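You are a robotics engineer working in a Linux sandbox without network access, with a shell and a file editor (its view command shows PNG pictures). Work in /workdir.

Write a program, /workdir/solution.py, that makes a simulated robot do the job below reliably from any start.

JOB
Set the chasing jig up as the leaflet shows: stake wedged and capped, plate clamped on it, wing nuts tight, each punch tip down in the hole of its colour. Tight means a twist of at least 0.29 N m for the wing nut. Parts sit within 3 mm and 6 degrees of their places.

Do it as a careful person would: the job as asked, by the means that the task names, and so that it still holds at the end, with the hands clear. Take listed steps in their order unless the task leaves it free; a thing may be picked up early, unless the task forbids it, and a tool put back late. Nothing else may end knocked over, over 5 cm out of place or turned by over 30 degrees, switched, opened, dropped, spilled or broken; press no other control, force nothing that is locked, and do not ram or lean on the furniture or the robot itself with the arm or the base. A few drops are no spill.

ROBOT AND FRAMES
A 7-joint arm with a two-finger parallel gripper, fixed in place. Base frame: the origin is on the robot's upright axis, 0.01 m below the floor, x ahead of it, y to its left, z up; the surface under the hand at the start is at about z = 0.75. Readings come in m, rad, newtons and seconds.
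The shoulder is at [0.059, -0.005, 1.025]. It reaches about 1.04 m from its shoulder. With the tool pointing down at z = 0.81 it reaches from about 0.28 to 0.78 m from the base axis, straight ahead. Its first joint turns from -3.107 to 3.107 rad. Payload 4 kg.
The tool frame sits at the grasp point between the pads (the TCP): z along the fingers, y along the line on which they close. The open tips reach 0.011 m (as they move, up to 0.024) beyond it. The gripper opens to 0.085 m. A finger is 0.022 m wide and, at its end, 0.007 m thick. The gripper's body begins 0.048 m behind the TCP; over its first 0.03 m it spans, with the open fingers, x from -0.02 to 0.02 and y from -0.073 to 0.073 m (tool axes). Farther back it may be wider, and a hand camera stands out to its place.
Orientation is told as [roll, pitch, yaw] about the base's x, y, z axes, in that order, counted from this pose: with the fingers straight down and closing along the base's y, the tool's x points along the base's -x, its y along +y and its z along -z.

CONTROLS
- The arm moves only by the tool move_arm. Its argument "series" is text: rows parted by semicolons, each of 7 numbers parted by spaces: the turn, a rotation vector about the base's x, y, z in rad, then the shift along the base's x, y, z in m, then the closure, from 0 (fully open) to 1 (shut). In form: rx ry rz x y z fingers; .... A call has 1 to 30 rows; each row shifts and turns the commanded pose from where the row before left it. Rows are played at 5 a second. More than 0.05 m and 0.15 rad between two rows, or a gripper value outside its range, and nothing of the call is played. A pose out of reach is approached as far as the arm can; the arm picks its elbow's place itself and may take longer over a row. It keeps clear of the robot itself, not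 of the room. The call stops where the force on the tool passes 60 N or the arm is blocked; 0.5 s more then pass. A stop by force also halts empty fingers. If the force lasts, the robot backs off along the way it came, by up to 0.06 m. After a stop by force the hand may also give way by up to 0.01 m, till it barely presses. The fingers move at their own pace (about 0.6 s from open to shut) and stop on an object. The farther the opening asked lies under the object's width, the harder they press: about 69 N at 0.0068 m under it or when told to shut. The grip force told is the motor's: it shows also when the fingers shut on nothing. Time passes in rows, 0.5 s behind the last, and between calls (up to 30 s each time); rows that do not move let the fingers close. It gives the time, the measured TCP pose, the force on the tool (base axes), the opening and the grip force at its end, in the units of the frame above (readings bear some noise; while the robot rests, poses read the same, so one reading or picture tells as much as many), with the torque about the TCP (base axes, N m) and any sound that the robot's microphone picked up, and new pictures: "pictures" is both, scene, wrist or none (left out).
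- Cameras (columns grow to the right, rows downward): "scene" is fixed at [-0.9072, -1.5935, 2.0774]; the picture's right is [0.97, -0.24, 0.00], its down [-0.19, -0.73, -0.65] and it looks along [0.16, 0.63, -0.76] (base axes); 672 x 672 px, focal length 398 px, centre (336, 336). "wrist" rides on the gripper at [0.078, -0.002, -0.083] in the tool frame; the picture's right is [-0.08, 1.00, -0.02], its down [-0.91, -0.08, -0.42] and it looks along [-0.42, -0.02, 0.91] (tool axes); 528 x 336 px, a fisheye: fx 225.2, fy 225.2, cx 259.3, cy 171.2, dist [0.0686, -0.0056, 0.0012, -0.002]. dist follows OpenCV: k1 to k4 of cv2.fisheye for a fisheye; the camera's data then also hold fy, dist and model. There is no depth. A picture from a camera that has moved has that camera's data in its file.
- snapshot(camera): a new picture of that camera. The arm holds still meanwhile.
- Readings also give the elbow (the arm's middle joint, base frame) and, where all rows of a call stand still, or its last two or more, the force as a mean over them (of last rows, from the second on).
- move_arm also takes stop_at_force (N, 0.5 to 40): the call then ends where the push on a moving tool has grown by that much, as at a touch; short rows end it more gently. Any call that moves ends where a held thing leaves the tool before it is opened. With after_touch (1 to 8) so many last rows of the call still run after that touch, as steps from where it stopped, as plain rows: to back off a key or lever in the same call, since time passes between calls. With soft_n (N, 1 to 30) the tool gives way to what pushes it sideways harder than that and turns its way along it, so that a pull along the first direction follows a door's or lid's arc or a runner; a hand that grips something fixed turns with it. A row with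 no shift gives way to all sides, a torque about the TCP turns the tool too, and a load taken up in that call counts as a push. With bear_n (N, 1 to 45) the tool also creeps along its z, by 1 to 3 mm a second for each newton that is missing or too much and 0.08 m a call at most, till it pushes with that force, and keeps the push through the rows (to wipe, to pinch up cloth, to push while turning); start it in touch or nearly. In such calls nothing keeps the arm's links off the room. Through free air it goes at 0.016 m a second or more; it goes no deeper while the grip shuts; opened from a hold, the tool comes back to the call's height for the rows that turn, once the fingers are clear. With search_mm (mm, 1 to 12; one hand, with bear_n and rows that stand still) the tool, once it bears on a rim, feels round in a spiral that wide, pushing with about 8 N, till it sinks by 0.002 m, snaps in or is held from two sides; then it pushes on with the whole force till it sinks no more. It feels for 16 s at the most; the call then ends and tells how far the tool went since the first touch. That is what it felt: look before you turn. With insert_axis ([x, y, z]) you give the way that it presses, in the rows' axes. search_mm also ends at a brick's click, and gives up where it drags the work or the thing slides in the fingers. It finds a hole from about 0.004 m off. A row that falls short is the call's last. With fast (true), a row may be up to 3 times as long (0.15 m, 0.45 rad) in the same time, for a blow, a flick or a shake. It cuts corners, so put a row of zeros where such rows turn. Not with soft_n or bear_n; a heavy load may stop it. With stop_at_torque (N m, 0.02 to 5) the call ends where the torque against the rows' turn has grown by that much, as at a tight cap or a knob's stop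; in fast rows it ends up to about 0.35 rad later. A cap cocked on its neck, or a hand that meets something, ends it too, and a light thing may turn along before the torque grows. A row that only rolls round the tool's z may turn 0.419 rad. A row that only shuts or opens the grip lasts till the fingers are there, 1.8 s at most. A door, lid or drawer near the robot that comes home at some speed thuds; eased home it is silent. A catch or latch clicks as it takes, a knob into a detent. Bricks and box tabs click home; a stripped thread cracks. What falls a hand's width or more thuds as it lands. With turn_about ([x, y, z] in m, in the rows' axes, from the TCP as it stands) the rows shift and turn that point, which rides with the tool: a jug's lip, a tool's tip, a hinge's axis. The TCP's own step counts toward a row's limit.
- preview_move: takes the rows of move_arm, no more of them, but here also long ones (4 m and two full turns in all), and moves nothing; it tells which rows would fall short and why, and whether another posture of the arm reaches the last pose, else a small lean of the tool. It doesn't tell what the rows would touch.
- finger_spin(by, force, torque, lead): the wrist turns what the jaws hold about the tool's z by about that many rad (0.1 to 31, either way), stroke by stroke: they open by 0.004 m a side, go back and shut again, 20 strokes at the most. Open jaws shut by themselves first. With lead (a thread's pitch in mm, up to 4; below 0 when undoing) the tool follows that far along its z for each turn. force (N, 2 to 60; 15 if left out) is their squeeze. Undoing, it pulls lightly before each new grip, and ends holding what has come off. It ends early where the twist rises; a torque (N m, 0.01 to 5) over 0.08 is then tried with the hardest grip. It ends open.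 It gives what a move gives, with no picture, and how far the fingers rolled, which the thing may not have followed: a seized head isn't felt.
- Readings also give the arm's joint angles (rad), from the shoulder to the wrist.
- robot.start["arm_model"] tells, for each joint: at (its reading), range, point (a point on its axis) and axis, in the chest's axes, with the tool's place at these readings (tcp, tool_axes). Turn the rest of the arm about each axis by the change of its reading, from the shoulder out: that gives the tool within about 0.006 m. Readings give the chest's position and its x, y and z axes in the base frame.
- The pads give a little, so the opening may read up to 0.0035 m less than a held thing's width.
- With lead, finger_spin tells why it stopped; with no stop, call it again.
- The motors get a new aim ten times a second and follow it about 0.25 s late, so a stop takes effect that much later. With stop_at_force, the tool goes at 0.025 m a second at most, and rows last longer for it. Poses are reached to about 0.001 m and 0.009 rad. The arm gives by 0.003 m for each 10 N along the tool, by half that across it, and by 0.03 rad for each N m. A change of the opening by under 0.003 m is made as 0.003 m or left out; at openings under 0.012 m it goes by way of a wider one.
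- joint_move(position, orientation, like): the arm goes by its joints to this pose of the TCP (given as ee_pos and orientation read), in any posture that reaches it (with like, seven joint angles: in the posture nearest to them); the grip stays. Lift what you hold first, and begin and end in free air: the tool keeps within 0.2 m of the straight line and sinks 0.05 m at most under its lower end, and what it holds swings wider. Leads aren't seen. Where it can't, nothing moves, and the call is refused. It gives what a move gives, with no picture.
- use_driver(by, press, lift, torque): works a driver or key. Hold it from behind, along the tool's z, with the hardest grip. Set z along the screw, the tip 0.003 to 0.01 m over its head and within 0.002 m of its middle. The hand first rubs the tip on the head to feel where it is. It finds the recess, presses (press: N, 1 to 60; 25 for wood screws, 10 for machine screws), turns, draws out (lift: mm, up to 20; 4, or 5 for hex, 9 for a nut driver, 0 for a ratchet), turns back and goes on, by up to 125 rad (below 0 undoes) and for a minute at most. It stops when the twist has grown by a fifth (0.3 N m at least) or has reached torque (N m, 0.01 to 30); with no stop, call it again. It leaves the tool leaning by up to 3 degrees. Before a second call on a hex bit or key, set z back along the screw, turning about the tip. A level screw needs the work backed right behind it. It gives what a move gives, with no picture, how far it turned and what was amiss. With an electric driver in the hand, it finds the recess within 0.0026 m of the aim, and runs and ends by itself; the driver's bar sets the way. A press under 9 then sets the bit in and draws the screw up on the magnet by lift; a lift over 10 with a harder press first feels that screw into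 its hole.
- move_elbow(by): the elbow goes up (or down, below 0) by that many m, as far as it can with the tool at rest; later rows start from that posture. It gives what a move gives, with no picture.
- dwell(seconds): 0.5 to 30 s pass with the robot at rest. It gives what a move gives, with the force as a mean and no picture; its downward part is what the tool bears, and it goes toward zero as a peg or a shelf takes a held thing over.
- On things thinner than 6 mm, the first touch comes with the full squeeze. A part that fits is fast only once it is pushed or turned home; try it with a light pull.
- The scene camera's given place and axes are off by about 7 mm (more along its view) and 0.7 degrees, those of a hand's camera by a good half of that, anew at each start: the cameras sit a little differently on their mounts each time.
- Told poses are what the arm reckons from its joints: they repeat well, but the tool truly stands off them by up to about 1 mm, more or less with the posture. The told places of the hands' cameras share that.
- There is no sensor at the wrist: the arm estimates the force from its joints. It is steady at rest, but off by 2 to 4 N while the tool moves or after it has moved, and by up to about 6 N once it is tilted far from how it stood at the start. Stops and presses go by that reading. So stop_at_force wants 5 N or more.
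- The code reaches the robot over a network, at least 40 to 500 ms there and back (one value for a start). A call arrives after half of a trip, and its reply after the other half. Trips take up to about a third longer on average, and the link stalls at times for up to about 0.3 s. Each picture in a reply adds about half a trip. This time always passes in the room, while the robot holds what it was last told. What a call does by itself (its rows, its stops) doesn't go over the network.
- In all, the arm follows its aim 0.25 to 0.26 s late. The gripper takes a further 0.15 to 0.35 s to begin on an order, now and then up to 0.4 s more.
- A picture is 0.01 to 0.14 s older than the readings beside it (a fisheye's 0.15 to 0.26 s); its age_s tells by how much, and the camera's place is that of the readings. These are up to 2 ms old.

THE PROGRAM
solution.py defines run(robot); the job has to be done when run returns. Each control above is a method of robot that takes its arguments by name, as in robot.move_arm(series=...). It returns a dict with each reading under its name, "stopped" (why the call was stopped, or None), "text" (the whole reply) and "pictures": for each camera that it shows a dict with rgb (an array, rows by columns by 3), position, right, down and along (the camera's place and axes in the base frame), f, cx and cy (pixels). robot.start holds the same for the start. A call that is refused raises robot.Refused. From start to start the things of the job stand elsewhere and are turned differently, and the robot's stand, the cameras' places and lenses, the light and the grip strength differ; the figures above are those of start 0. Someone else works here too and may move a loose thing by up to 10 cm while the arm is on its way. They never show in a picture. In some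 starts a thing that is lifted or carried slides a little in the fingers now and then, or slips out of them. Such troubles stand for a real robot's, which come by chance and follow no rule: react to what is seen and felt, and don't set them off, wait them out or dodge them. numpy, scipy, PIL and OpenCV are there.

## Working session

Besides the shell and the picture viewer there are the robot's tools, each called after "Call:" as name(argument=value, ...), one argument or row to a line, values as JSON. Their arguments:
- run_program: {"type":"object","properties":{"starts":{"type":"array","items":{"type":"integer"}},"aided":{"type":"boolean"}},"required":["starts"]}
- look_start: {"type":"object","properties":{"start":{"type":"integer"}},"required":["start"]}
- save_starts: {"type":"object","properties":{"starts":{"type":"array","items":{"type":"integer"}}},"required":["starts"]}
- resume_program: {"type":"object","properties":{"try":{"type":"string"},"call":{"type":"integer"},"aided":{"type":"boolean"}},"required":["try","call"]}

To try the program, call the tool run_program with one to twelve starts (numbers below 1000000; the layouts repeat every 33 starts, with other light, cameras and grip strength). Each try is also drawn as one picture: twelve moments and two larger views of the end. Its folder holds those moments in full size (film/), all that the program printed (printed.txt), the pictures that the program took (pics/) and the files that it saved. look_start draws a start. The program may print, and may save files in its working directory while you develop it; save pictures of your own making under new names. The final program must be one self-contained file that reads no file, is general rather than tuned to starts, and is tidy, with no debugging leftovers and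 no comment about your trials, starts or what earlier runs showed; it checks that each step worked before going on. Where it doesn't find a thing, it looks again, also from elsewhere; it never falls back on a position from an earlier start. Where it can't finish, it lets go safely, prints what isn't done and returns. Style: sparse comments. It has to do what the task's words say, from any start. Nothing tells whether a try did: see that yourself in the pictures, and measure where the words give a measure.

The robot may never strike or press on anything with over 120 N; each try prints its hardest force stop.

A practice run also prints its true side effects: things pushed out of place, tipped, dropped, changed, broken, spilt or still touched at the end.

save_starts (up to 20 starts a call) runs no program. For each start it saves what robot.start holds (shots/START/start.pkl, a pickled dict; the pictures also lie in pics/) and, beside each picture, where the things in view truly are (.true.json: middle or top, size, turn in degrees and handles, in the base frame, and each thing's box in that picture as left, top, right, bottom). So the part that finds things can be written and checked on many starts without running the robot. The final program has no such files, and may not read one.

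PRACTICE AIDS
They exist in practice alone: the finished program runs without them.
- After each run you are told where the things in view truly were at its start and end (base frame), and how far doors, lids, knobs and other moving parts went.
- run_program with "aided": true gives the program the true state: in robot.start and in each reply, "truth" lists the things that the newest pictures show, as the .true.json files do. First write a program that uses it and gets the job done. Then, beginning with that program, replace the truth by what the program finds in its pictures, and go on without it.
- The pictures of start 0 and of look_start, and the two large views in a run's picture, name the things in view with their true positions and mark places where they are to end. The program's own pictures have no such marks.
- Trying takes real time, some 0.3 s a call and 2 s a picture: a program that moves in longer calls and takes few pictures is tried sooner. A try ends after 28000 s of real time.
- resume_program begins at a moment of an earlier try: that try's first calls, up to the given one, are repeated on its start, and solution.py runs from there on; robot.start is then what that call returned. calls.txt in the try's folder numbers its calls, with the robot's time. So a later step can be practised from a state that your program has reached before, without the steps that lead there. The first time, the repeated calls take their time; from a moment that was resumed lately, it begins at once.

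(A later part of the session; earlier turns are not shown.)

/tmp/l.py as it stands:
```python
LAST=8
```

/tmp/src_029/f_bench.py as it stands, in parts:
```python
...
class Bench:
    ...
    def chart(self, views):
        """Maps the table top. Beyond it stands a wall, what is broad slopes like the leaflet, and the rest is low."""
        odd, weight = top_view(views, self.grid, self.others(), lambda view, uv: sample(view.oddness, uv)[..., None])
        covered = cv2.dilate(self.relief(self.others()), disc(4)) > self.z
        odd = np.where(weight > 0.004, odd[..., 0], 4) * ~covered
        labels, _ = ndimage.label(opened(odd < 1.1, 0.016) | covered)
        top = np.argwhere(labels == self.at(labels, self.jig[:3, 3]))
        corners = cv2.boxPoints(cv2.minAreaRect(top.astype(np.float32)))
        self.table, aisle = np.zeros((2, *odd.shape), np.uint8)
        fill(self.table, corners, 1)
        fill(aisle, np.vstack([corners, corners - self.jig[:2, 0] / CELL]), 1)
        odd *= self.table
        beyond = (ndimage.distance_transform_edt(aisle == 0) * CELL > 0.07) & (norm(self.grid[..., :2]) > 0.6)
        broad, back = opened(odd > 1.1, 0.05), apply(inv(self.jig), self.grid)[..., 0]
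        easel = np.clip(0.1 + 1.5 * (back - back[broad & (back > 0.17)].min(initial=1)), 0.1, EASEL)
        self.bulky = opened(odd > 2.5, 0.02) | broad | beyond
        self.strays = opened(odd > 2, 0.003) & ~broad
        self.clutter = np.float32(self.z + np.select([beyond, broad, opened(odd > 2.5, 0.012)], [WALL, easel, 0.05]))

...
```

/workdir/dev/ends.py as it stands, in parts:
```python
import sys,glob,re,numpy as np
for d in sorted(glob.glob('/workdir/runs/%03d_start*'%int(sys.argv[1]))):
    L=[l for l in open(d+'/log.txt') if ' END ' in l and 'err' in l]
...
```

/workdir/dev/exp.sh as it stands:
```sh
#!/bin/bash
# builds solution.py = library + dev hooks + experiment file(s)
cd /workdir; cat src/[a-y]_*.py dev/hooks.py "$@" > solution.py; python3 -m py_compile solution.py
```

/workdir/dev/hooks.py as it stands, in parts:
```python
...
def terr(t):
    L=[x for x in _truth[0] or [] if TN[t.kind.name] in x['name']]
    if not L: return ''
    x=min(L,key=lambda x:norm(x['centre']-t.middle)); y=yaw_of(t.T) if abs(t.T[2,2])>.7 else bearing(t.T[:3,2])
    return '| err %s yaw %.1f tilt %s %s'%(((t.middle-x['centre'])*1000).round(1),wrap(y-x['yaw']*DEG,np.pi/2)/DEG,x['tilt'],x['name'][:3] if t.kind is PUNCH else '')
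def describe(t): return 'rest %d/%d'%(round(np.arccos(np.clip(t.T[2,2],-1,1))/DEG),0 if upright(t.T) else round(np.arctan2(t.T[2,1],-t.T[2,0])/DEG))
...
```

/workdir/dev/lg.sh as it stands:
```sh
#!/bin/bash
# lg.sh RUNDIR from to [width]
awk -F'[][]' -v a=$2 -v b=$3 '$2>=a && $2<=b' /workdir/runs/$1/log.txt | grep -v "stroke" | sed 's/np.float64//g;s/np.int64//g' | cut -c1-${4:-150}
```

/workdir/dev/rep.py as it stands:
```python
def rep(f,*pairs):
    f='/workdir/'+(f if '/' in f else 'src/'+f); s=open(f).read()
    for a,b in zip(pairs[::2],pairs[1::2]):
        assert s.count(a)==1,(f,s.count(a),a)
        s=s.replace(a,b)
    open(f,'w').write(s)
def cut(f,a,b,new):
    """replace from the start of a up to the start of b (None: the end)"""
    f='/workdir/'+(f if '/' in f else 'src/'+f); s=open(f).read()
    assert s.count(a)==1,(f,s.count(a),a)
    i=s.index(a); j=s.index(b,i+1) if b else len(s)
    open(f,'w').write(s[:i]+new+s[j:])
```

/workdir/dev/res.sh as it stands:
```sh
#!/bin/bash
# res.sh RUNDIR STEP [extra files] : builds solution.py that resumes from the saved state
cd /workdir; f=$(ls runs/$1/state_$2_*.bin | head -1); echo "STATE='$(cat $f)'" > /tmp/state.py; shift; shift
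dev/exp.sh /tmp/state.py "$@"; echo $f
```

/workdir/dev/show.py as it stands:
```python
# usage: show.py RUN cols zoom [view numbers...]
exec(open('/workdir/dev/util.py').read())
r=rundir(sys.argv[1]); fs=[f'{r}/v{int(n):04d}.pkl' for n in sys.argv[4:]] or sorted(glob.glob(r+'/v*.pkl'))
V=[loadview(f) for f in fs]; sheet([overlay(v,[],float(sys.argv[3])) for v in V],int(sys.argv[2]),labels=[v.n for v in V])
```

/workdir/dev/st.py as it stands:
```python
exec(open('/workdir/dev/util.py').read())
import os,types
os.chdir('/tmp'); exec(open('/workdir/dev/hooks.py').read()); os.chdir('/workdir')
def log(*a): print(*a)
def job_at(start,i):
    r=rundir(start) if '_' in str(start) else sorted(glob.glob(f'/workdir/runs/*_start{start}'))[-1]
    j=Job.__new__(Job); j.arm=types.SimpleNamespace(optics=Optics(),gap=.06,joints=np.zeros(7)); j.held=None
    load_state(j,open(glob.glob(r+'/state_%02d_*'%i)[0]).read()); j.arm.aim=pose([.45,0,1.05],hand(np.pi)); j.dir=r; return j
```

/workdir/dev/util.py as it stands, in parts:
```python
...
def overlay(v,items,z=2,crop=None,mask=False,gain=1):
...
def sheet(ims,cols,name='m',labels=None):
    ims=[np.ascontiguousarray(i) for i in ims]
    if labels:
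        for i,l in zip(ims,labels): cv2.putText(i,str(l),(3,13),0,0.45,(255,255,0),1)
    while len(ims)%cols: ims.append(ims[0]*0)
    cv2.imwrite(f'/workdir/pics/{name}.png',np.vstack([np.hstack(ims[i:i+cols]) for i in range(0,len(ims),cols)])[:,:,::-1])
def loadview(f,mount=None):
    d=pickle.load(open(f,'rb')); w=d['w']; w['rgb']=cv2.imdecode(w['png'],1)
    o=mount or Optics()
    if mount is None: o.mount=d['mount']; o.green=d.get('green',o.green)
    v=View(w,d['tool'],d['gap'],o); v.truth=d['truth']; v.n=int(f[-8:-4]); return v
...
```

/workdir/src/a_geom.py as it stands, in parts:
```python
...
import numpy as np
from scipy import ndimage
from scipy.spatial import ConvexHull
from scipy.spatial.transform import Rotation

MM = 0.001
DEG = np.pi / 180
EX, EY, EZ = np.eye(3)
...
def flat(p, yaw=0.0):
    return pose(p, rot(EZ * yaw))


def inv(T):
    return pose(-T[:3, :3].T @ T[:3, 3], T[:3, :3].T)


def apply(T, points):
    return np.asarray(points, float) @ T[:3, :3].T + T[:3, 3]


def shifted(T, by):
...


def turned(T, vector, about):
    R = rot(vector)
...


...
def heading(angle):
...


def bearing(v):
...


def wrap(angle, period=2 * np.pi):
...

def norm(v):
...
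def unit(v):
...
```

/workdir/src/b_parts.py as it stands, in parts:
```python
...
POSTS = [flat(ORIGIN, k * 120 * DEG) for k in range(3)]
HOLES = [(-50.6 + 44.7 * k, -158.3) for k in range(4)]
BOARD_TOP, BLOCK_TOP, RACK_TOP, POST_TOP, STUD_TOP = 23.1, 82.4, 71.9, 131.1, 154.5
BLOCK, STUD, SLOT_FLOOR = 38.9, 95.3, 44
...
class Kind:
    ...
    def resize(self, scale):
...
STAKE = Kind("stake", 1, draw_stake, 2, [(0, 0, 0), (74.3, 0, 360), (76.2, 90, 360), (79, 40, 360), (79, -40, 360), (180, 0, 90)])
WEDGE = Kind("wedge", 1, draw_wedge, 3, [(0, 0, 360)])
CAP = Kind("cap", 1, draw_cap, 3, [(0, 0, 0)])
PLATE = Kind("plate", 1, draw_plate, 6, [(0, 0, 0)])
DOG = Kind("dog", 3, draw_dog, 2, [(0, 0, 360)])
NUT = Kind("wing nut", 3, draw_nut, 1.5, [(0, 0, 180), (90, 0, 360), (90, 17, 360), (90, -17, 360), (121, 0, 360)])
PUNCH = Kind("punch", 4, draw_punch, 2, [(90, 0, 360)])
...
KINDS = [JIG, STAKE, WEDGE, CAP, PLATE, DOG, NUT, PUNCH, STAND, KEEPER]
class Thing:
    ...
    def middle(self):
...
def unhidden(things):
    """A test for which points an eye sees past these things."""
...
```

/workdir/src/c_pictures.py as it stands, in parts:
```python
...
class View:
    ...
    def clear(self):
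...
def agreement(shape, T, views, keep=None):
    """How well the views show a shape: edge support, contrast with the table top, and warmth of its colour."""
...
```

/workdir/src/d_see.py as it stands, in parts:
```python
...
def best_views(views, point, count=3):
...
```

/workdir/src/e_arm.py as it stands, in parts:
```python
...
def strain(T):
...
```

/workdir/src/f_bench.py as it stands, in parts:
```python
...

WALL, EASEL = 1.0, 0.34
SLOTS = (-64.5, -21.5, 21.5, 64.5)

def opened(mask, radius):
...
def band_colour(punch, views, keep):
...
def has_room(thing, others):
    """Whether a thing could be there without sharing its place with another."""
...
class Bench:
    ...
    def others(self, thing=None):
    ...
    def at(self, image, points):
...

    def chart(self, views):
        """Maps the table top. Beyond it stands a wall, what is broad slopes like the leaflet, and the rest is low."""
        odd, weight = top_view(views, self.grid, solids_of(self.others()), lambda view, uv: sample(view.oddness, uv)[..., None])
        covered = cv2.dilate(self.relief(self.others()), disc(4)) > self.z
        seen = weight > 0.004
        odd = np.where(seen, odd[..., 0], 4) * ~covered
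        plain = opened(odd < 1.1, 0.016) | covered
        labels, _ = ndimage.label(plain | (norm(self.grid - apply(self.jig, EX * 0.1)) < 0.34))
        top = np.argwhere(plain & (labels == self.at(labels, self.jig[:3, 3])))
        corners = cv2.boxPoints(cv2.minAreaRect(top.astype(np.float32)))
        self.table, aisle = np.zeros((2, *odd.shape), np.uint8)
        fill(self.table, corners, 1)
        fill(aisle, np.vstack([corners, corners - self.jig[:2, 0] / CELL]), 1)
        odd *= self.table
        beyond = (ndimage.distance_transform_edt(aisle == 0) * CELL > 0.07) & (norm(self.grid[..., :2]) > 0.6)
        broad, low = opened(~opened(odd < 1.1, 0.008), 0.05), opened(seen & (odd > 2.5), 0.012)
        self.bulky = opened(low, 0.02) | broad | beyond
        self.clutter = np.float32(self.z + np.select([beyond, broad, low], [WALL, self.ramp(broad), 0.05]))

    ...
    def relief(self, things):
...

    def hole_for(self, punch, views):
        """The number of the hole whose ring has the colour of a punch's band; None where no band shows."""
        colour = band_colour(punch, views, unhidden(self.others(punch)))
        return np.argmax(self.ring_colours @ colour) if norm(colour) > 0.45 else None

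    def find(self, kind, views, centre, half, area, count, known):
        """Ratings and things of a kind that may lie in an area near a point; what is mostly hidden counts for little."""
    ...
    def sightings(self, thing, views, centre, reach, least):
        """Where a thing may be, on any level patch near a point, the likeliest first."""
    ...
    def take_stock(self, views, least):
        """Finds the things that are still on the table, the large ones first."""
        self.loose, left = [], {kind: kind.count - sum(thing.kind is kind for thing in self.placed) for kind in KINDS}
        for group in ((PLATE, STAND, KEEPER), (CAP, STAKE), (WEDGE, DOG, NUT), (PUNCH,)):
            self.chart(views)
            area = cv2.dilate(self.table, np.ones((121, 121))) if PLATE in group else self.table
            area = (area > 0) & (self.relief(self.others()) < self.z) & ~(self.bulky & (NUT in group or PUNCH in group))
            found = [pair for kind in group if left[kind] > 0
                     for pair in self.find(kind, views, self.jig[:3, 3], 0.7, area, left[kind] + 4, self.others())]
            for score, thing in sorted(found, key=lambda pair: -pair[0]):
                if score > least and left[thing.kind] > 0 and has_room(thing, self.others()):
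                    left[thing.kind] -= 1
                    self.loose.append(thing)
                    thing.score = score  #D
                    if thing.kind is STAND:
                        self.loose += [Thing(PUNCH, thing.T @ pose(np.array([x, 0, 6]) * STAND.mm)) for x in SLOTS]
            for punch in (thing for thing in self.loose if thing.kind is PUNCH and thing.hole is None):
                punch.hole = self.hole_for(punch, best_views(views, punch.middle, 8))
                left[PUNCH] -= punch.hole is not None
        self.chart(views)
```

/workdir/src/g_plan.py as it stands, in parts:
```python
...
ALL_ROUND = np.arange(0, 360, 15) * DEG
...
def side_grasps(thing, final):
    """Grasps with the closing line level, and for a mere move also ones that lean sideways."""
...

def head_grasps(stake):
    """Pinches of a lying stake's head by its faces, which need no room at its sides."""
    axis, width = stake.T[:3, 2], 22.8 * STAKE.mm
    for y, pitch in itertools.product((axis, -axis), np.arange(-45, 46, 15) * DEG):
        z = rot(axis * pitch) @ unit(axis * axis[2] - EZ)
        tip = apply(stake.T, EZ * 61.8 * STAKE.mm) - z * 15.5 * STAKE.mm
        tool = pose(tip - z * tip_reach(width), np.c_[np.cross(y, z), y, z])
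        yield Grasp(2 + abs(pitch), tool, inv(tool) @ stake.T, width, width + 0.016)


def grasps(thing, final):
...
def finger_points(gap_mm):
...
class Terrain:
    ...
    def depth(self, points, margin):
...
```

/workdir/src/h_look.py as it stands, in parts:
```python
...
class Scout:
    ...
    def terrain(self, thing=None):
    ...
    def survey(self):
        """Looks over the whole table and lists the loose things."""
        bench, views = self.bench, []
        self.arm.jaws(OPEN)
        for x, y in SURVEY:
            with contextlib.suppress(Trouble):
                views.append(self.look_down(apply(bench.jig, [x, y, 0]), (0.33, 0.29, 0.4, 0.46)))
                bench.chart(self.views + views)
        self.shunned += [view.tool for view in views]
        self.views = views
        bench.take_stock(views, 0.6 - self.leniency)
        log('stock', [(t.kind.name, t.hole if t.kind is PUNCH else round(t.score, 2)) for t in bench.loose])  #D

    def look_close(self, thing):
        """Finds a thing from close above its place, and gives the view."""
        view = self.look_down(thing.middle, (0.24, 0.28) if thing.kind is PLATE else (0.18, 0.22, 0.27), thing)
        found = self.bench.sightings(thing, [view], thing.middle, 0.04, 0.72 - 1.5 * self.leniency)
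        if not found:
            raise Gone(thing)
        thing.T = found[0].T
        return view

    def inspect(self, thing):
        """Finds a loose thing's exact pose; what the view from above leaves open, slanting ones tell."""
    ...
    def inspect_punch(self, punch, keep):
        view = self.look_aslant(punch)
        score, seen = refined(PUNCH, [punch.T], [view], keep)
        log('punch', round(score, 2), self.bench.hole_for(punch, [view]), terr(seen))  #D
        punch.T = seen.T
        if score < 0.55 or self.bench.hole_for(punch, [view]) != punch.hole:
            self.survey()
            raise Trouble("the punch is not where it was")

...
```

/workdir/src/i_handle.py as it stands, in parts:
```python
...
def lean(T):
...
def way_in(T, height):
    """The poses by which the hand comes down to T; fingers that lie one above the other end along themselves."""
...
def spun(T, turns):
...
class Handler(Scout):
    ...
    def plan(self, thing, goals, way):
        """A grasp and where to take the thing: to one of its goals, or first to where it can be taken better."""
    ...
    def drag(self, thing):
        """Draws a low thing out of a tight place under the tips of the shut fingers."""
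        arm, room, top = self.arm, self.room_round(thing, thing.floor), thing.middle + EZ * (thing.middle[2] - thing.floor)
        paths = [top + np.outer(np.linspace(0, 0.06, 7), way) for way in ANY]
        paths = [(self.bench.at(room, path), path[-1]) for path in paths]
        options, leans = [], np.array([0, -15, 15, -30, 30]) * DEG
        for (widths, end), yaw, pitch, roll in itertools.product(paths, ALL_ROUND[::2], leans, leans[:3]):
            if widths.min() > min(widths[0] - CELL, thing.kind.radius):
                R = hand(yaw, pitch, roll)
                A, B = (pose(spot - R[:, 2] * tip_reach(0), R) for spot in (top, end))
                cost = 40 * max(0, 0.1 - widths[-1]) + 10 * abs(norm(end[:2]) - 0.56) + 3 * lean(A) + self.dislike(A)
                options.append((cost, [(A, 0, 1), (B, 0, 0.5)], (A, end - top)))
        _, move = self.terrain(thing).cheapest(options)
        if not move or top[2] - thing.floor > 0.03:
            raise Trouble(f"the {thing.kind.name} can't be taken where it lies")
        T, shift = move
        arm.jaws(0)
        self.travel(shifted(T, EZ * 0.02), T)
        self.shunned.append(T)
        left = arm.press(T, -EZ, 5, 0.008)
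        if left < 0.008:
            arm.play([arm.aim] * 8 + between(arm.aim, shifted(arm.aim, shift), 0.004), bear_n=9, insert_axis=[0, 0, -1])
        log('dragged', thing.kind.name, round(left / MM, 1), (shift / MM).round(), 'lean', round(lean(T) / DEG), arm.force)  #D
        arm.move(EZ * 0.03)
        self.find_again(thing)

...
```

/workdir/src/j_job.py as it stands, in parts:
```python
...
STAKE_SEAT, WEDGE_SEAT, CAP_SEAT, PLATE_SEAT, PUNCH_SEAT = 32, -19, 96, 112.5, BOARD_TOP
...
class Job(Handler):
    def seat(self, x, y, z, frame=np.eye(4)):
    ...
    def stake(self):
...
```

```bash
cd /workdir && python3 dev/show.py 50_135 2 1 37 42 $(ls runs/050_start135/v004[3-8].pkl | sed -E 's/.*v0*([0-9]+).pkl/\1/'); cat > /tmp/t.py <<'EOF'
exec(open('/workdir/dev/st.py').read())
j=job_at('50_135',2)
st=[t for t in j.bench.loose if t.kind is STAKE][0]
v=[loadview(j.dir+'/v%04d.pkl'%n) for n in (42,)]
tr=[t for t in v[0].truth if 'steel' in t['name']][0]; c=np.array(tr['centre'])
st.T=j.bench.sightings(st,v[:1],c,0.04,0.7)[0].T
print('axis vs radial',wrap(bearing(st.T[:3,2])-bearing(st.middle))/DEG, apply(inv(j.bench.jig),st.middle))
ter=j.terrain(st)
for g in grasps(st,False):
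    s=strain(g.tool)
    if np.isfinite(s):
        f=apply(g.tool,finger_points(round(g.opening/MM)))
        print(round(g.cost,1),round(g.width/MM),round(lean(g.tool)/DEG),round(s,1),round(ter.depth(f,0)/MM),round(ter.depth(apply(g.tool,ter.body),1)/MM),[round(strain(T),1) for T in way_in(g.tool,0.05)])
EOF
python3 /tmp/t.py
```

```text
sighted stake 0.04 1.0 rest 79/45 0 
axis vs radial -167.63357264771 [0.3983 0.3086 0.023 ]
3.6 50 40 0.3 158 46 [np.float64(0.1), np.float64(0.3), np.float64(0.3)]
4.3 50 40 0.3 161 46 [np.float64(0.1), np.float64(0.3), np.float64(0.3)]
2.4 50 50 1.1 175 60 [np.float64(0.9), np.float64(1.1), np.float64(1.1)]
3.1 50 50 1.1 165 60 [np.float64(0.9), np.float64(1.1), np.float64(1.1)]
3.5 52 40 0.2 181 55 [np.float64(0.1), np.float64(0.2), np.float64(0.2)]
4.2 52 40 0.2 168 55 [np.float64(0.1), np.float64(0.2), np.float64(0.2)]
2.2 52 50 0.9 192 66 [np.float64(0.7), np.float64(0.9), np.float64(0.9)]
2.9 52 50 0.9 180 66 [np.float64(0.7), np.float64(0.9), np.float64(0.9)]
3.8 50 40 0.2 203 80 [np.float64(0.1), np.float64(0.2), np.float64(0.2)]
4.5 50 40 0.2 190 80 [np.float64(0.1), np.float64(0.2), np.float64(0.2)]
2.6 50 50 0.7 208 79 [np.float64(0.5), np.float64(0.7), np.float64(0.7)]
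3.3 50 50 0.7 196 79 [np.float64(0.5), np.float64(0.7), np.float64(0.7)]
2.4 50 50 1.1 175 79 [np.float64(0.9), np.float64(1.1), np.float64(1.1)]
3.1 50 50 1.1 165 79 [np.float64(0.9), np.float64(1.1), np.float64(1.1)]
3.6 50 40 0.4 158 57 [np.float64(0.3), np.float64(0.4), np.float64(0.4)]
4.3 50 40 0.4 161 57 [np.float64(0.3), np.float64(0.4), np.float64(0.4)]
2.2 52 50 0.9 192 85 [np.float64(0.7), np.float64(0.9), np.float64(0.9)]
2.9 52 50 0.9 180 85 [np.float64(0.7), np.float64(0.9), np.float64(0.9)]
3.5 52 40 0.2 181 63 [np.float64(0.2), np.float64(0.2), np.float64(0.2)]
4.2 52 40 0.2 168 63 [np.float64(0.2), np.float64(0.2), np.float64(0.2)]
2.6 50 50 0.7 208 101 [np.float64(0.5), np.float64(0.7), np.float64(0.7)]
3.3 50 50 0.7 196 101 [np.float64(0.5), np.float64(0.7), np.float64(0.7)]
3.8 50 40 0.2 203 80 [np.float64(0.1), np.float64(0.2), np.float64(0.2)]
4.5 50 40 0.2 190 80 [np.float64(0.1), np.float64(0.2), np.float64(0.2)]
```

View /workdir/pics/m.png

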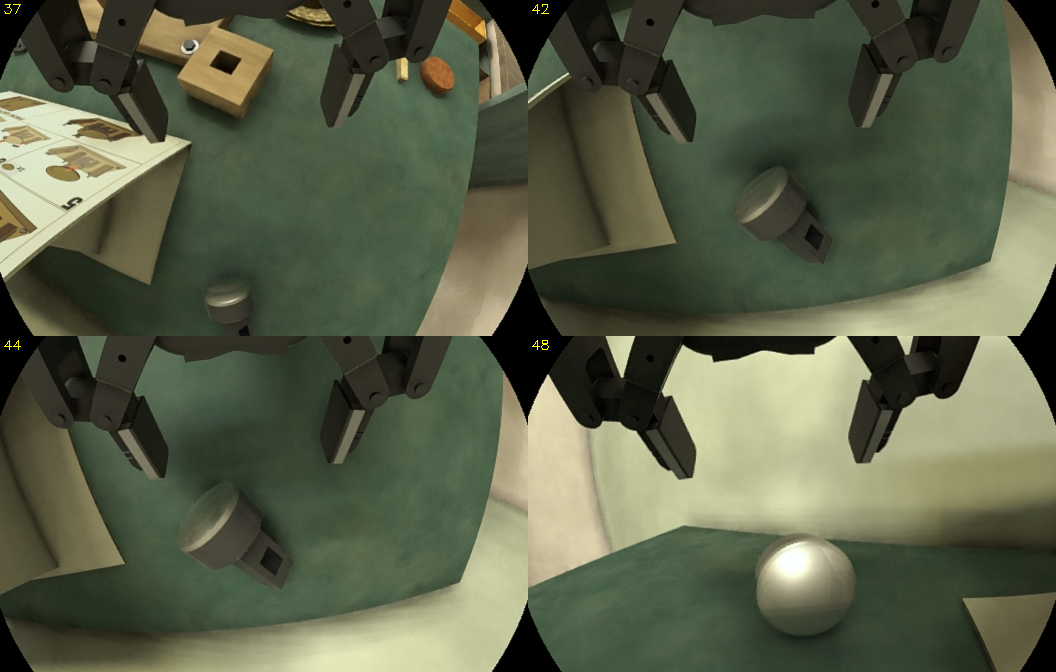

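```bash
cd /workdir && cat > /tmp/e.py <<'EOF'
exec(open('/workdir/dev/rep.py').read())
rep('src/f_bench.py',
'''    def chart(self, views):
        """Maps the table top. Beyond it stands a wall, what is broad slopes like the leaflet, and the rest is low."""
''','''    def chart(self, views, afresh=True):
        """Maps the table top. Beyond it stands a wall, what is broad slopes like the leaflet, and the rest is low."""
''',
'''        seen = weight > 0.004
        odd = np.where(seen, odd[..., 0], 4) * ~covered
''','''        odd = self.odd = np.fmin(np.select([covered, weight > 0.004], [0, odd[..., 0]], np.nan), np.nan if afresh else self.odd)
''',
'''        odd *= self.table
''','''        odd = np.where(self.table, odd, 0)
''',
'''opened(seen & (odd > 2.5), 0.012)''','''opened(odd > 2.5, 0.012)''')
rep('src/h_look.py',
'''        thing.T = found[0].T
        return view
''','''        thing.T = found[0].T
        self.bench.chart([view], afresh=False)
        return view
''')
EOF
python3 /tmp/e.py; cat > /tmp/t.py <<'EOF'
exec(open('/workdir/dev/st.py').read())
j=job_at('50_135',2); b=j.bench
c0=b.clutter.copy(); b.chart(j.views); c1=b.clutter.copy()
st=[t for t in j.bench.loose if t.kind is STAKE][0]
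v=[loadview(j.dir+'/v%04d.pkl'%n) for n in (42,)]
tr=[t for t in v[0].truth if 'steel' in t['name']][0]; c=np.array(tr['centre'])
st.T=j.bench.sightings(st,v[:1],c,0.04,0.7)[0].T
t0=time.time(); b.chart(v,False); print(time.time()-t0)
ims=[]
for c in (c0,c1,b.clutter):
    im=cv2.applyColorMap(np.uint8(np.clip((np.maximum(c,b.relief(b.others()))-b.z)/0.4,0,1)**0.5*255),cv2.COLORMAP_JET)[:,:,::-1]; ims.append(cv2.resize(im,None,fx=0.5,fy=0.5))
sheet(ims,3)
g,T,fin=j.plan(st,spun(j.seat(0,0,STAKE_SEAT),(0,np.pi)),-EZ)
print(g.cost,g.width,lean(g.tool)/DEG,fin)
EOF
python3 /tmp/t.py
```

```text
sighted stake 0.04 1.0 rest 79/45 0 
0.1573784351348877
plan stake infTraceback (most recent call last):
  File "/tmp/t.py", line 13, in <module>
    g,T,fin=j.plan(st,spun(j.seat(0,0,STAKE_SEAT),(0,np.pi)),-EZ)
    ^^^^^^^
TypeError: cannot unpack non-iterable NoneType object
```

View /workdir/pics/m.png

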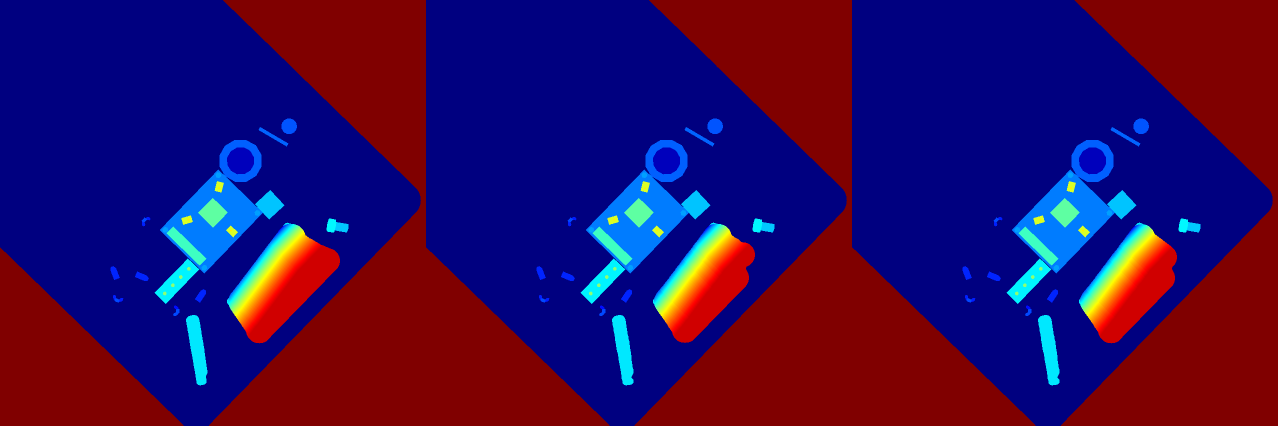

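```bash
cd /workdir && cat > /tmp/e.py <<'EOF'
exec(open('/workdir/dev/rep.py').read())
rep('src/g_plan.py',
'''def head_grasps(stake):
    """Pinches of a lying stake's head by its faces, which need no room at its sides."""
    axis, width = stake.T[:3, 2], 22.8 * STAKE.mm
''','''def head_grasps(stake):
    """For a stake that lies in a tight place: grasps that lean round its axis, and pinches of its head's faces."""
    axis, width = stake.T[:3, 2], 22.8 * STAKE.mm
    for grasp, roll in itertools.product(side_grasps(stake, False), np.array([-24, -12, 12, 24]) * DEG):
        if grasp.width > 45 * STAKE.mm:
            tool = shifted(turned(grasp.tool, axis * roll, stake.middle), EZ * 0.008 * abs(roll))
            yield grasp._replace(cost=grasp.cost + 4 * abs(roll), tool=tool, hold=inv(tool) @ stake.T)
''')
rep('src/i_handle.py','top[2] - thing.floor > 0.03:','top[2] - thing.floor > 0.055:')
EOF
python3 /tmp/e.py; python3 /tmp/t.py; cat > dev/monte.py <<'EOF'
exec(open('/workdir/dev/st.py').read())
out=[]
def log(*a): out.append(a)
rng=np.random.default_rng(1); kind={k.name:k for k in KINDS}[sys.argv[1]]; N=int(sys.argv[2]); tot=bad=0
for r in sorted(sum((glob.glob('/workdir/runs/%03d_start*'%int(n)) for n in sys.argv[3:]),[])):
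    name=r.split('/')[-1].replace('start',''); j=job_at(name,2); b=j.bench; j.shunned=[]
    goals,way={STAKE:(spun(j.seat(0,0,STAKE_SEAT),(0,np.pi)),-EZ),WEDGE:([j.seat(-34,0,45)],b.jig[:3,0]),CAP:(spun(j.seat(0,0,CAP_SEAT),ALL_ROUND),-EZ),PLATE:(spun(j.seat(0,0,PLATE_SEAT),ALL_ROUND),-EZ),DOG:([j.seat(STUD,0,POST_TOP,POSTS[0])],-EZ),NUT:(spun(j.seat(STUD,0,STUD_TOP-3,POSTS[0]),ALL_ROUND),-EZ)}[kind]
    order=[STAKE,WEDGE,CAP,PLATE,DOG,NUT]; b.loose=[t for t in b.loose if t.kind not in order[:order.index(kind)]]
    L=[t for t in b.loose if t.kind is kind]; n=0
    while n<N:
        th=L[rng.integers(len(L))]; T0=th.T; spot=np.r_[th.middle[:2],b.z]+heading(rng.uniform(0,7))*rng.uniform(.06,.12)
        rest=kind.rests[rng.integers(len(kind.rests))][0]
        th.T=flat(spot,rng.uniform(0,7))@rest; ter=j.terrain(th); P=apply(th.T,kind.hull); P[:,2]+=0.001
        if ter.depth(P,0)<0 and b.at(b.table,P).all():
            n+=1; tot+=1; out.clear(); m=j.plan(th,goals,way)
            if not m or out[-1][2]>12:
                bad+=not m; print(name,describe(th),apply(inv(b.jig),th.middle).round(2),'r %.2f'%norm(th.middle[:2]),'axis %d'%(wrap(bearing(th.T[:3,2])-bearing(th.middle))/DEG),'FAIL' if not m else out[-1][1:],flush=True)
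        th.T=T0
print(bad,tot)
EOF
time python3 dev/monte.py stake 12 48 50
```

```text
sighted stake 0.04 1.0 rest 79/45 0 
0.1576857566833496
plan stake inf
  detour righted 8.4
5.139722614178668 0.05150502946338249 44.617995684606626 False
048_121 rest 76/90 [0.35 0.38 0.02] r 1.02 axis -19 FAIL
048_121 rest 79/40 [0.33 0.31 0.02] r 0.98 axis -80 FAIL
048_129 rest 180/0 [0.19 0.21 0.04] r 0.77 axis 18 FAIL
050_134 rest 76/90 [0.37 0.33 0.02] r 0.98 axis -79 FAIL
050_134 rest 76/90 [0.35 0.33 0.02] r 0.96 axis -138 FAIL
050_134 rest 180/0 [0.34 0.27 0.04] r 0.93 axis 140 FAIL
050_135 rest 180/0 [0.37 0.24 0.04] r 0.89 axis 53 FAIL
050_135 rest 79/40 [0.37 0.25 0.02] r 0.90 axis 34 FAIL
050_138 rest 79/-40 [0.27 0.28 0.02] r 0.90 axis -12 FAIL
9 276
real	3m22.263s
user	3m20.873s
sys	0m1.556s
```

```bash
cd /workdir && (for k in plate wedge cap dog "wing nut"; do echo "== $k"; python3 dev/monte.py "$k" 8 48 50; done > /tmp/monte.txt 2>&1 &) ; grep -h stock runs/050_start14[23]/log.txt | sed 's/np.float64//g;s/np.int64//g;s/[()'"'"']//g' | cut -c1-330; dev/lg.sh 050_start143 275 300 150
```

```text
[32] stock [plate, 1.1, keeper, 1.02, punch stand, 0.98, punch, 3, punch, 2, punch, 1, punch, 0, cap, 1.27, stake, 0.97, wedge, 1.32, dog, 1.21, dog, 1.13, dog, 1.07, wing nut, 0.92, wing nut, 0.85]
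[539] stock [keeper, 1.08, punch stand, 0.99, punch, 3, punch, 2, punch, 1, punch, 0]
[555] stock [punch stand, 1.09, punch, 3, punch, 2, punch, 1, punch, 0, keeper, 1.02, wing nut, 0.63]
[33] stock [plate, 1.14, keeper, 1.07, punch stand, 1.05, punch, 2, punch, 1, punch, 1, punch, 3, cap, 1.36, stake, 1.09, wedge, 1.16, dog, 1.12, dog, 1.03, wing nut, 0.9, dog, 0.85, wing nut, 0.81, wing nut, 0.78]
[742] stock [punch stand, 1.1, punch, 2, punch, 1, punch, 1, punch, 3, keeper, 1.02]
[759] stock [punch stand, 1.05, punch, 2, punch, 1, punch, 1, punch, 3, keeper, 1.03]
[776] stock [punch stand, 1.13, punch, 2, punch, 1, punch, 1, punch, 3, keeper, 1.05]
[793] stock [keeper, 1.06, punch stand, 1.05, punch, 2, punch, 1, punch, 0, punch, 3]
[276] gripped wing nut 1.8 46.8 lean 0
[277] ref [ 0.  0. -0.] | err [ 89.5 232.4   1.4] yaw -1.9 tilt 90 
[285] TROUBLE the wing nut slipped
[286] DROPPED wing nut at [ 0.4555 -0.149   0.028 ] from [ 0.5271 -0.0501]
[286] TROUBLE the wing nut is not where it was
[289] sighted wing nut 0.16 1.04 rest 121/0 0 | err [-0.6 -1.9  1.3] yaw -0.6 tilt 121 
[291] sighted wing nut 0.04 1.04 rest 121/0 0 | err [-0.2 -1.4  1.3] yaw 0.1 tilt 121 
[293] sighted wing nut 0.04 1.06 rest 121/0 0 | err [-0.1 -1.5  1.3] yaw -0.1 tilt 121 
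[295]   slant rest 121/0 | err [-0.2 -1.7  1.3] yaw 0.3 tilt 121 
[295] plan wing nut inf
[295]   detour crosswise 1.64
[300] hover wing nut 1.13 [0.1 0.  0. ] | err [-0.1 -1.7  1.3] yaw 0.2 tilt 121 
```

```bash
cd /workdir && cat > /tmp/t2.py <<'EOF'
exec(open('/workdir/dev/st.py').read())
for r in sorted(glob.glob('/workdir/runs/0[45][058]_start*')):
    name=r.split('/')[-1].replace('start','')
    try: j=job_at(name,2)
    except Exception: continue
    b=j.bench
    P=[t for t in b.loose if t.kind is PUNCH]
    C=[band_colour(p,best_views(j.views,p.middle,8),unhidden(b.others(p))) for p in P]
    print(name,'rings',(bearing(b.ring_colours.T)/DEG).round(),'bands',sorted((round(bearing(c)/DEG),round(float(norm(c)),1)) for c in C),j.arm.optics.green.round(2))
EOF
python3 /tmp/t2.py; grep -n "def chroma" -A8 src/c_pictures.py
```

```text
045_101 rings [   6.  -70. -135.  100.] bands [(-128, 0.8), (-80, 2.0), (-21, 1.3), (95, 0.7)] [-0.11 -0.24]
045_109 rings [ -17.  -76. -143.   94.] bands [(-129, 0.7), (-76, 1.9), (-8, 1.4), (89, 0.7)] [-0.18 -0.27]
045_112 rings [   7.  -69. -138.  103.] bands [(-139, 0.9), (-76, 1.7), (-5, 1.4), (103, 0.9)] [-0.11 -0.29]
045_113 rings [   5.  -73. -139.  107.] bands [(-123, 0.9), (-72, 1.5), (9, 1.4), (102, 0.7)] [-0.04 -0.21]
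045_114 rings [  10.  -67. -143.  107.] bands [(-144, 1.0), (-78, 1.8), (-11, 1.4), (103, 0.9)] [-0.18 -0.28]
045_116 rings [   4.  -72. -146.  103.] bands [(-128, 0.6), (-76, 1.7), (-9, 1.2), (96, 0.7)] [-0.06 -0.3 ]
045_117 rings [  -9.  -82. -140.   98.] bands [(-141, 1.1), (-75, 1.5), (1, 1.4), (111, 0.8)] [-0.1  -0.09]
045_119 rings [  -7.  -79. -143.   99.] bands [(-135, 1.0), (-82, 3.0), (-41, 1.9), (90, 0.8)] [-0.01 -0.17]
048_121 rings [   6.  -68. -136.   98.] bands [(-130, 0.8), (-76, 1.6), (0, 1.2), (98, 0.7)] [-0.13 -0.26]
048_122 rings [   1.  -67. -146.  102.] bands [(-131, 0.7), (-77, 1.5), (-18, 1.2), (98, 0.7)] [-0.15 -0.26]
048_123 rings [  13.  -71. -137.  111.] bands [(-129, 0.8), (-75, 1.7), (8, 1.5), (119, 0.9)] [-0.04 -0.15]
048_124 rings [  13.  -75. -135.  109.] bands [(-129, 0.8), (-70, 1.5), (0, 0.0), (0, 0.0)] [-0.2  -0.29]
048_125 rings [  -5.  -78. -139.  103.] bands [(-137, 0.9), (-78, 2.0), (-14, 1.4), (106, 0.8)] [-0.1  -0.16]
048_126 rings [  -8.  -75. -138.  100.] bands [(-128, 0.9), (-73, 1.2), (-2, 1.2), (106, 0.6)] [-0.13 -0.2 ]
048_127 rings [   8.  -73. -139.  105.] bands [(-124, 1.0), (-78, 2.3), (-13, 1.4), (109, 0.8)] [-0.11 -0.28]
048_128 rings [  -2.  -72. -142.   97.] bands [(-138, 1.2), (-79, 2.2), (-3, 1.6), (109, 0.9)] [-0.18 -0.22]
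048_129 rings [  -8.  -79. -146.  100.] bands [(-145, 1.2), (-80, 2.6), (-6, 1.5), (101, 0.9)] [-0.14 -0.31]
048_130 rings [   8.  -77. -143.  103.] bands [(-130, 1.1), (-76, 2.1), (12, 1.6), (112, 0.9)] [-0.16 -0.38]
048_131 rings [   1.  -70. -145.   96.] bands [(-134, 0.7), (-70, 1.3), (2, 1.2), (111, 0.8)] [-0.1  -0.34]
050_132 rings [   3.  -73. -138.  111.] bands [(-130, 0.7), (-77, 1.4), (-7, 1.1), (101, 0.6)] [-0.16 -0.11]
050_133 rings [   5.  -73. -142.  107.] bands [(-139, 1.0), (-78, 1.6), (-3, 1.3), (112, 0.9)] [-0.08 -0.2 ]
050_134 rings [   6.  -70. -142.  104.] bands [(-134, 0.8), (-72, 1.3), (-1, 1.1), (97, 0.6)] [-0.17 -0.26]
050_135 rings [   1.  -69. -139.  100.] bands [(-143, 0.9), (-78, 1.9), (-32, 1.5), (95, 0.8)] [-0.21 -0.27]
050_136 rings [   1.  -70. -143.   92.] bands [(-132, 0.9), (-78, 2.3), (-6, 1.5), (92, 0.8)] [-0.16 -0.28]
050_137 rings [   6.  -75. -139.  106.] bands [(-127, 1.0), (-82, 2.6), (-26, 1.4), (98, 0.8)] [-0.09 -0.23]
050_138 rings [  12.  -72. -132.  101.] bands [(-136, 0.8), (-76, 1.5), (-10, 1.2), (105, 0.8)] [-0.07 -0.25]
050_139 rings [   2.  -69. -142.   99.] bands [(-136, 0.7), (-76, 1.4), (-19, 1.3), (96, 0.8)] [-0.2  -0.28]
050_140 rings [  10.  -70. -139.  103.] bands [(-123, 0.9), (-70, 1.3), (5, 1.4), (104, 0.7)] [-0.13 -0.25]
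050_141 rings [  18.  -70. -138.  110.] bands [(-129, 0.7), (-74, 1.4), (-5, 0.9), (105, 0.8)] [-0.14 -0.26]
050_142 rings [   3.  -77. -142.   99.] bands [(-128, 0.8), (-69, 1.4), (12, 1.5), (109, 0.9)] [-0.08 -0.23]
050_143 rings [  13.  -64. -143.  102.] bands [(-146, 0.8), (-80, 2.0), (-27, 1.3), (101, 0.8)] [-0.11 -0.17]
17:def chroma(rgb):
18-    """Log ratios red/green and blue/green."""
19-    logs = np.log(np.asarray(rgb, np.float32) + 4)
20-    return logs[..., ::2] - logs[..., 1:2]
21-
22-
23-def edge_field(rgb):
24-    """Per pixel, the direction of the edge as a doubled angle from the first axis; clear edges have length 1."""
25-    image = cv2.GaussianBlur(np.dstack([np.log(rgb[..., 1] + 4), 2 * chroma(rgb)]), (0, 0), 0.7)
```

```bash
cd /workdir && head -20 src/a_geom.py && cat > /tmp/e.py <<'EOF'
exec(open('/workdir/dev/rep.py').read())
rep('src/f_bench.py',
'''    def hole_for(self, punch, views):
        """The number of the hole whose ring has the colour of a punch's band; None where no band shows."""
        colour = band_colour(punch, views, unhidden(self.others(punch)))
        return np.argmax(self.ring_colours @ colour) if norm(colour) > 0.45 else None
''','''    def likeness(self, punch, views):
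        """How like the colour of each hole's ring a punch's band is, from -1 to 1; zeros where no band shows."""
        colour = band_colour(punch, views, unhidden(self.others(punch)))
        return self.ring_colours @ unit(colour) * (norm(colour) > 0.45)

    def match_punches(self, views):
        """Shares the free holes out among the loose punches, and counts those that got one."""
        punches = [thing for thing in self.loose if thing.kind is PUNCH]
        free = [all(thing.hole != hole for thing in self.placed) for hole in range(len(HOLES))]
        table = np.reshape([self.likeness(punch, best_views(views, punch.middle, 8)) * free for punch in punches], (-1, len(free)))
        holes = {i: hole for i, hole in zip(*linear_sum_assignment(-table.clip(0))) if table[i, hole] > ALIKE}
        for i, punch in enumerate(punches):
            punch.hole = holes.get(i)
        return len(holes)
''',
'''            for punch in (thing for thing in self.loose if thing.kind is PUNCH and thing.hole is None):
                punch.hole = self.hole_for(punch, best_views(views, punch.middle, 8))
                left[PUNCH] -= punch.hole is not None
''','''            left[PUNCH] = wanted[PUNCH] - self.match_punches(views)
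''',
'''        self.loose, left = [], {kind: kind.count - sum(thing.kind is kind for thing in self.placed) for kind in KINDS}
''','''        wanted = {kind: kind.count - sum(thing.kind is kind for thing in self.placed) for kind in KINDS}
        self.loose, left = [], dict(wanted)
''',
'''WALL, EASEL = 1.0, 0.34
''','''WALL, EASEL, ALIKE = 1.0, 0.34, 0.6
''')
rep('src/h_look.py',
'''round(score, 2), self.bench.hole_for(punch, [view]), terr(seen))''','''round(score, 2), self.bench.likeness(punch, [view]).round(2), terr(seen))''',
'''self.bench.hole_for(punch, [view]) != punch.hole:''','''self.bench.likeness(punch, [view])[punch.hole] < ALIKE:''')
rep('src/a_geom.py','from scipy import ndimage\n','from scipy import ndimage\nfrom scipy.optimize import linear_sum_assignment\n')
EOF
python3 /tmp/e.py; grep -n "def unit" -A3 src/a_geom.py; cat dev/stock.py; cat > /tmp/t3.py <<'EOF'
exec(open('/workdir/dev/st.py').read())
j=job_at('50_142',2); b=j.bench
print([t.middle for t in b.loose if t.kind is NUT])
V=[loadview(f) for f in sorted(glob.glob(j.dir+'/v00*.pkl')) if 16<int(f[-8:-4])<=32]
N=[t for v in V for t in v.truth if 'nut' in t['name']]
miss=[t for t in N if min(norm(x.middle-t['centre']) for x in b.loose if x.kind is NUT)>0.02][0]; print(miss); c=np.array(miss['centre'])
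sheet([overlay(v,[],3,(c,55)) for v in best_views(V,c,6)],3)
EOF
python3 /tmp/t3.py; cat /tmp/monte.txt
```

```text
"""Sets up the chasing jig: stake, wedge, cap, plate, dogs, wing nuts, punches.

Everything is found with the wrist camera by fitting shape models to its pictures.
Lengths are in metres; shapes are written in millimetres at scale 1.
"""
import collections
import contextlib
import copy
import functools
import itertools

import cv2
import numpy as np
from scipy import ndimage
from scipy.spatial import ConvexHull
from scipy.spatial.transform import Rotation

MM = 0.001
DEG = np.pi / 180
EX, EY, EZ = np.eye(3)
86:def unit(v):
87-    return v / (norm(v)[..., None] + 1e-12)
88-
89-
exec(open('/workdir/dev/st.py').read())
cv2.setNumThreads(1)
for r in sys.argv[1:]:
    j=job_at(r,2); b=j.bench; old=b.loose; t0=time.process_time()
    V=[loadview(f'{j.dir}/v{v.n:04d}.pkl') for v in j.views]
    b.take_stock(V,.6)
    bad=[(t.kind.name,describe(t),t.middle.round(2)) for t in b.loose if not any(o.kind is t.kind and norm(o.middle-t.middle)<.004 for o in old)]
    print(r,len(old),len(b.loose),[(describe(t),round(float(t.score),2)) for t in b.loose if t.kind is STAKE],bad,round(time.process_time()-t0),flush=True)
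[array([0.2363, 0.2965, 0.7572]), array([0.4006, 0.32  , 0.7572])]
{'name': 'wing nut', 'centre': [0.322, 0.297, 0.758], 'size': [0.039, 0.016, 0.02], 'yaw': 38.0, 'tilt': 90, 'foot_top_z': [0.75, 0.765]}
== plate
```

View /workdir/pics/m.png

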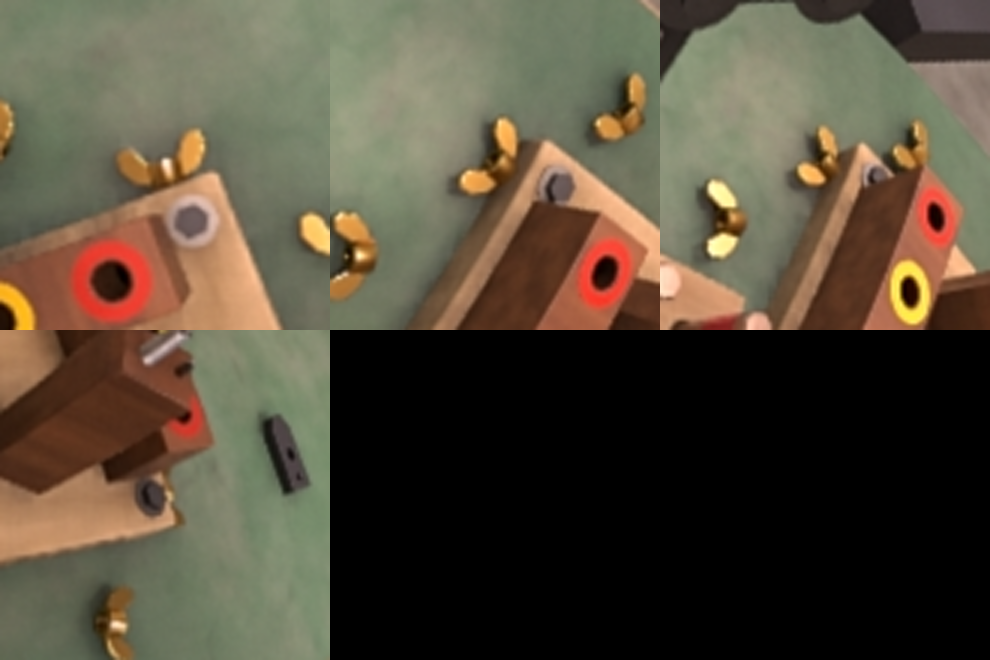

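```bash
cd /workdir && cat >> /tmp/t3.py <<'EOF'
known=[t for t in b.others() if t.kind is not NUT]
area=(b.table>0)&(b.relief(known)<b.z)&~b.bulky
print('area',b.at(area,c), b.at(b.bulky,c))
for s,t in b.find(NUT,V,b.jig[:3,3],0.7,area,7,known):
    if norm(t.middle-c)<0.03: print(round(s,2),describe(t),((t.middle-c)/MM).round(1),[np.round(agreement(NUT.shape,t.T,[v],unhidden(known))[:2],2) for v in best_views(V,c)],has_room(t,known))
EOF
python3 /tmp/t3.py | tail -n +3; grep -n "def agreement" -A32 src/c_pictures.py
```

```text
area True False
0.56 rest 90/0 [-0.9  0.1 -0.8] [array([0.61, 0.13]), array([0.54, 0.12]), array([0.37, 0.13])] True
0.49 rest 90/16 [-0.6  0.3 -0.8] [array([0.6 , 0.12]), array([0.48, 0.08]), array([0.31, 0.03])] True
0.53 rest 90/-16 [-0.  -0.3 -0.8] [array([0.58, 0.11]), array([0.51, 0.13]), array([0.33, 0.15])] True
0.47 rest 121/0 [-1.4  0.3 -1.5] [array([0.47, 0.09]), array([0.48, 0.12]), array([0.29, 0.11])] True
201:def agreement(shape, T, views, keep=None):
202-    """How well the views show a shape: edge support, contrast with the table top, and warmth of its colour."""
203-    support, weights, contrast, warmth = [], [], [], []
204-    for view in views:
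205-        index, outline, uv, along = view.trace(shape, T, keep)
206-        angle = 2 * np.arctan2(along[:, 0], along[:, 1])
207-        support.extend((sample(view.edges, uv) * np.c_[np.cos(angle), np.sin(angle)]).sum(1))
208-        weights.extend(np.where(outline, 1, 0.4))
209-        normal = along[:, ::-1] * [1, -1]
210-        bulge = view.project(apply(T, shape.points[index] + (shape.face1 + shape.face2)[index] * 1e-4)) - uv
211-        out = (2.5 * normal * np.sign((bulge * normal).sum(1))[:, None])[outline]
212-        contrast.extend(view.foreign(uv[outline] - out) - view.foreign(uv[outline] + 1.4 * out))
213-        warmth.extend(chroma(sample(view.rgb, uv[outline] - out)) - view.optics.green)
214-    if len(contrast) < 10:
215-        return 0.0, 0.0, np.zeros(2)
216-    return np.average(support, weights=weights), np.mean(contrast), np.median(warmth, axis=0)
```

```bash
cd /workdir && sed -i 's/bench.take_stock(views, 0.6 - self.leniency)/bench.take_stock(views, 0.52 - self.leniency)/' src/h_look.py && cat > dev/stock.py <<'EOF'
exec(open('/workdir/dev/st.py').read())
cv2.setNumThreads(1)
for r in sys.argv[1:]:
    j=job_at(r,2); b=j.bench; old=b.loose; t0=time.process_time()
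    V=[loadview(f'{j.dir}/v{v.n:04d}.pkl') for v in j.views]
    b.take_stock(V,.52)
    bad=[(t.kind.name,describe(t),t.middle.round(2)) for t in b.loose if not any(o.kind is t.kind and norm(o.middle-t.middle)<.004 for o in old)]
    _truth[0]=[t for v in V for t in v.truth]
    print(r,len(old),len(b.loose),[(t.hole if t.hole is None else int(t.hole),terr(t)[-3:]) for t in b.loose if t.kind is PUNCH],bad,round(time.process_time()-t0),flush=True)
EOF
python3 dev/stock.py 50_142 50_143 48_124 45_119 50_135; cat /tmp/monte.txt
```

```text
50_142 15 16 [(3, 'blu'), (2, 'gre'), (1, 'yel'), (0, 'red')] [('wing nut', 'rest 90/0', array([0.32, 0.3 , 0.76]))] 41
50_143 16 16 [(2, 'gre'), (1, 'yel'), (0, 'red'), (3, 'blu')] [] 43
48_124 16 16 [(None, 'red'), (None, 'blu'), (1, 'yel'), (2, 'gre')] [] 47
45_119 16 16 [(0, 'red'), (1, 'yel'), (3, 'blu'), (2, 'gre')] [] 42
50_135 16 16 [(0, 'red'), (3, 'blu'), (1, 'yel'), (2, 'gre')] [] 40
== plate
0 184
== wedge
048_123 rest 0/0 [0.25 0.3  0.01] r 0.89 axis -60 FAIL
048_127 rest 0/0 [-0.06  0.51  0.01] r 0.83 axis -101 FAIL
048_128 rest 0/0 [0.07 0.51 0.01] r 0.89 axis -1 FAIL
048_129 rest 0/0 [0.05 0.49 0.01] r 0.84 axis -94 FAIL
048_129 rest 0/0 [0.04 0.51 0.01] r 0.84 axis -95 FAIL
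050_142 rest 0/0 [-0.07  0.53  0.01] r 0.85 axis -101 FAIL
6 184
== cap
0 184
== dog
050_132 rest 0/0 [ 0.27 -0.42  0.  ] r 0.94 axis 23 FAIL
1 184
== wing nut
048_121 rest 90/-17 [ 0.23 -0.19  0.01] r 0.83 axis 72 FAIL
048_122 rest 121/0 [-0.13 -0.13  0.01] r 0.38 axis -123 FAIL
048_122 rest 90/-17 [-0.04 -0.25  0.01] r 0.50 axis -13 FAIL
048_125 rest 90/0 [ 0.32 -0.46  0.01] r 0.88 axis 67 FAIL
048_126 rest 90/-17 [-0.05 -0.2   0.01] r 0.54 axis 3 FAIL
048_126 rest 121/0 [ 0.09 -0.48  0.01] r 0.80 axis 176 FAIL
048_130 rest 90/17 [ 0.01 -0.23  0.01] r 0.52 axis -32 FAIL
050_133 rest 121/0 [ 0.25 -0.27  0.01] r 0.83 axis -92 FAIL
050_133 rest 90/-17 [ 0.17 -0.4   0.01] r 0.81 axis 144 FAIL
050_135 rest 121/0 [ 0.24 -0.3   0.01] r 0.76 axis -128 FAIL
050_141 rest 0/0 [0.24 0.02 0.01] r 0.67 axis -4 FAIL
050_141 rest 121/0 [ 0.07 -0.42  0.01] r 0.66 axis -15 FAIL
12 184
```

```bash
cd /workdir && echo "LAST=3" > /tmp/l.py; dev/res.sh 050_start135 02 /tmp/l.py
```

```text
runs/050_start135/state_02_32.bin
```

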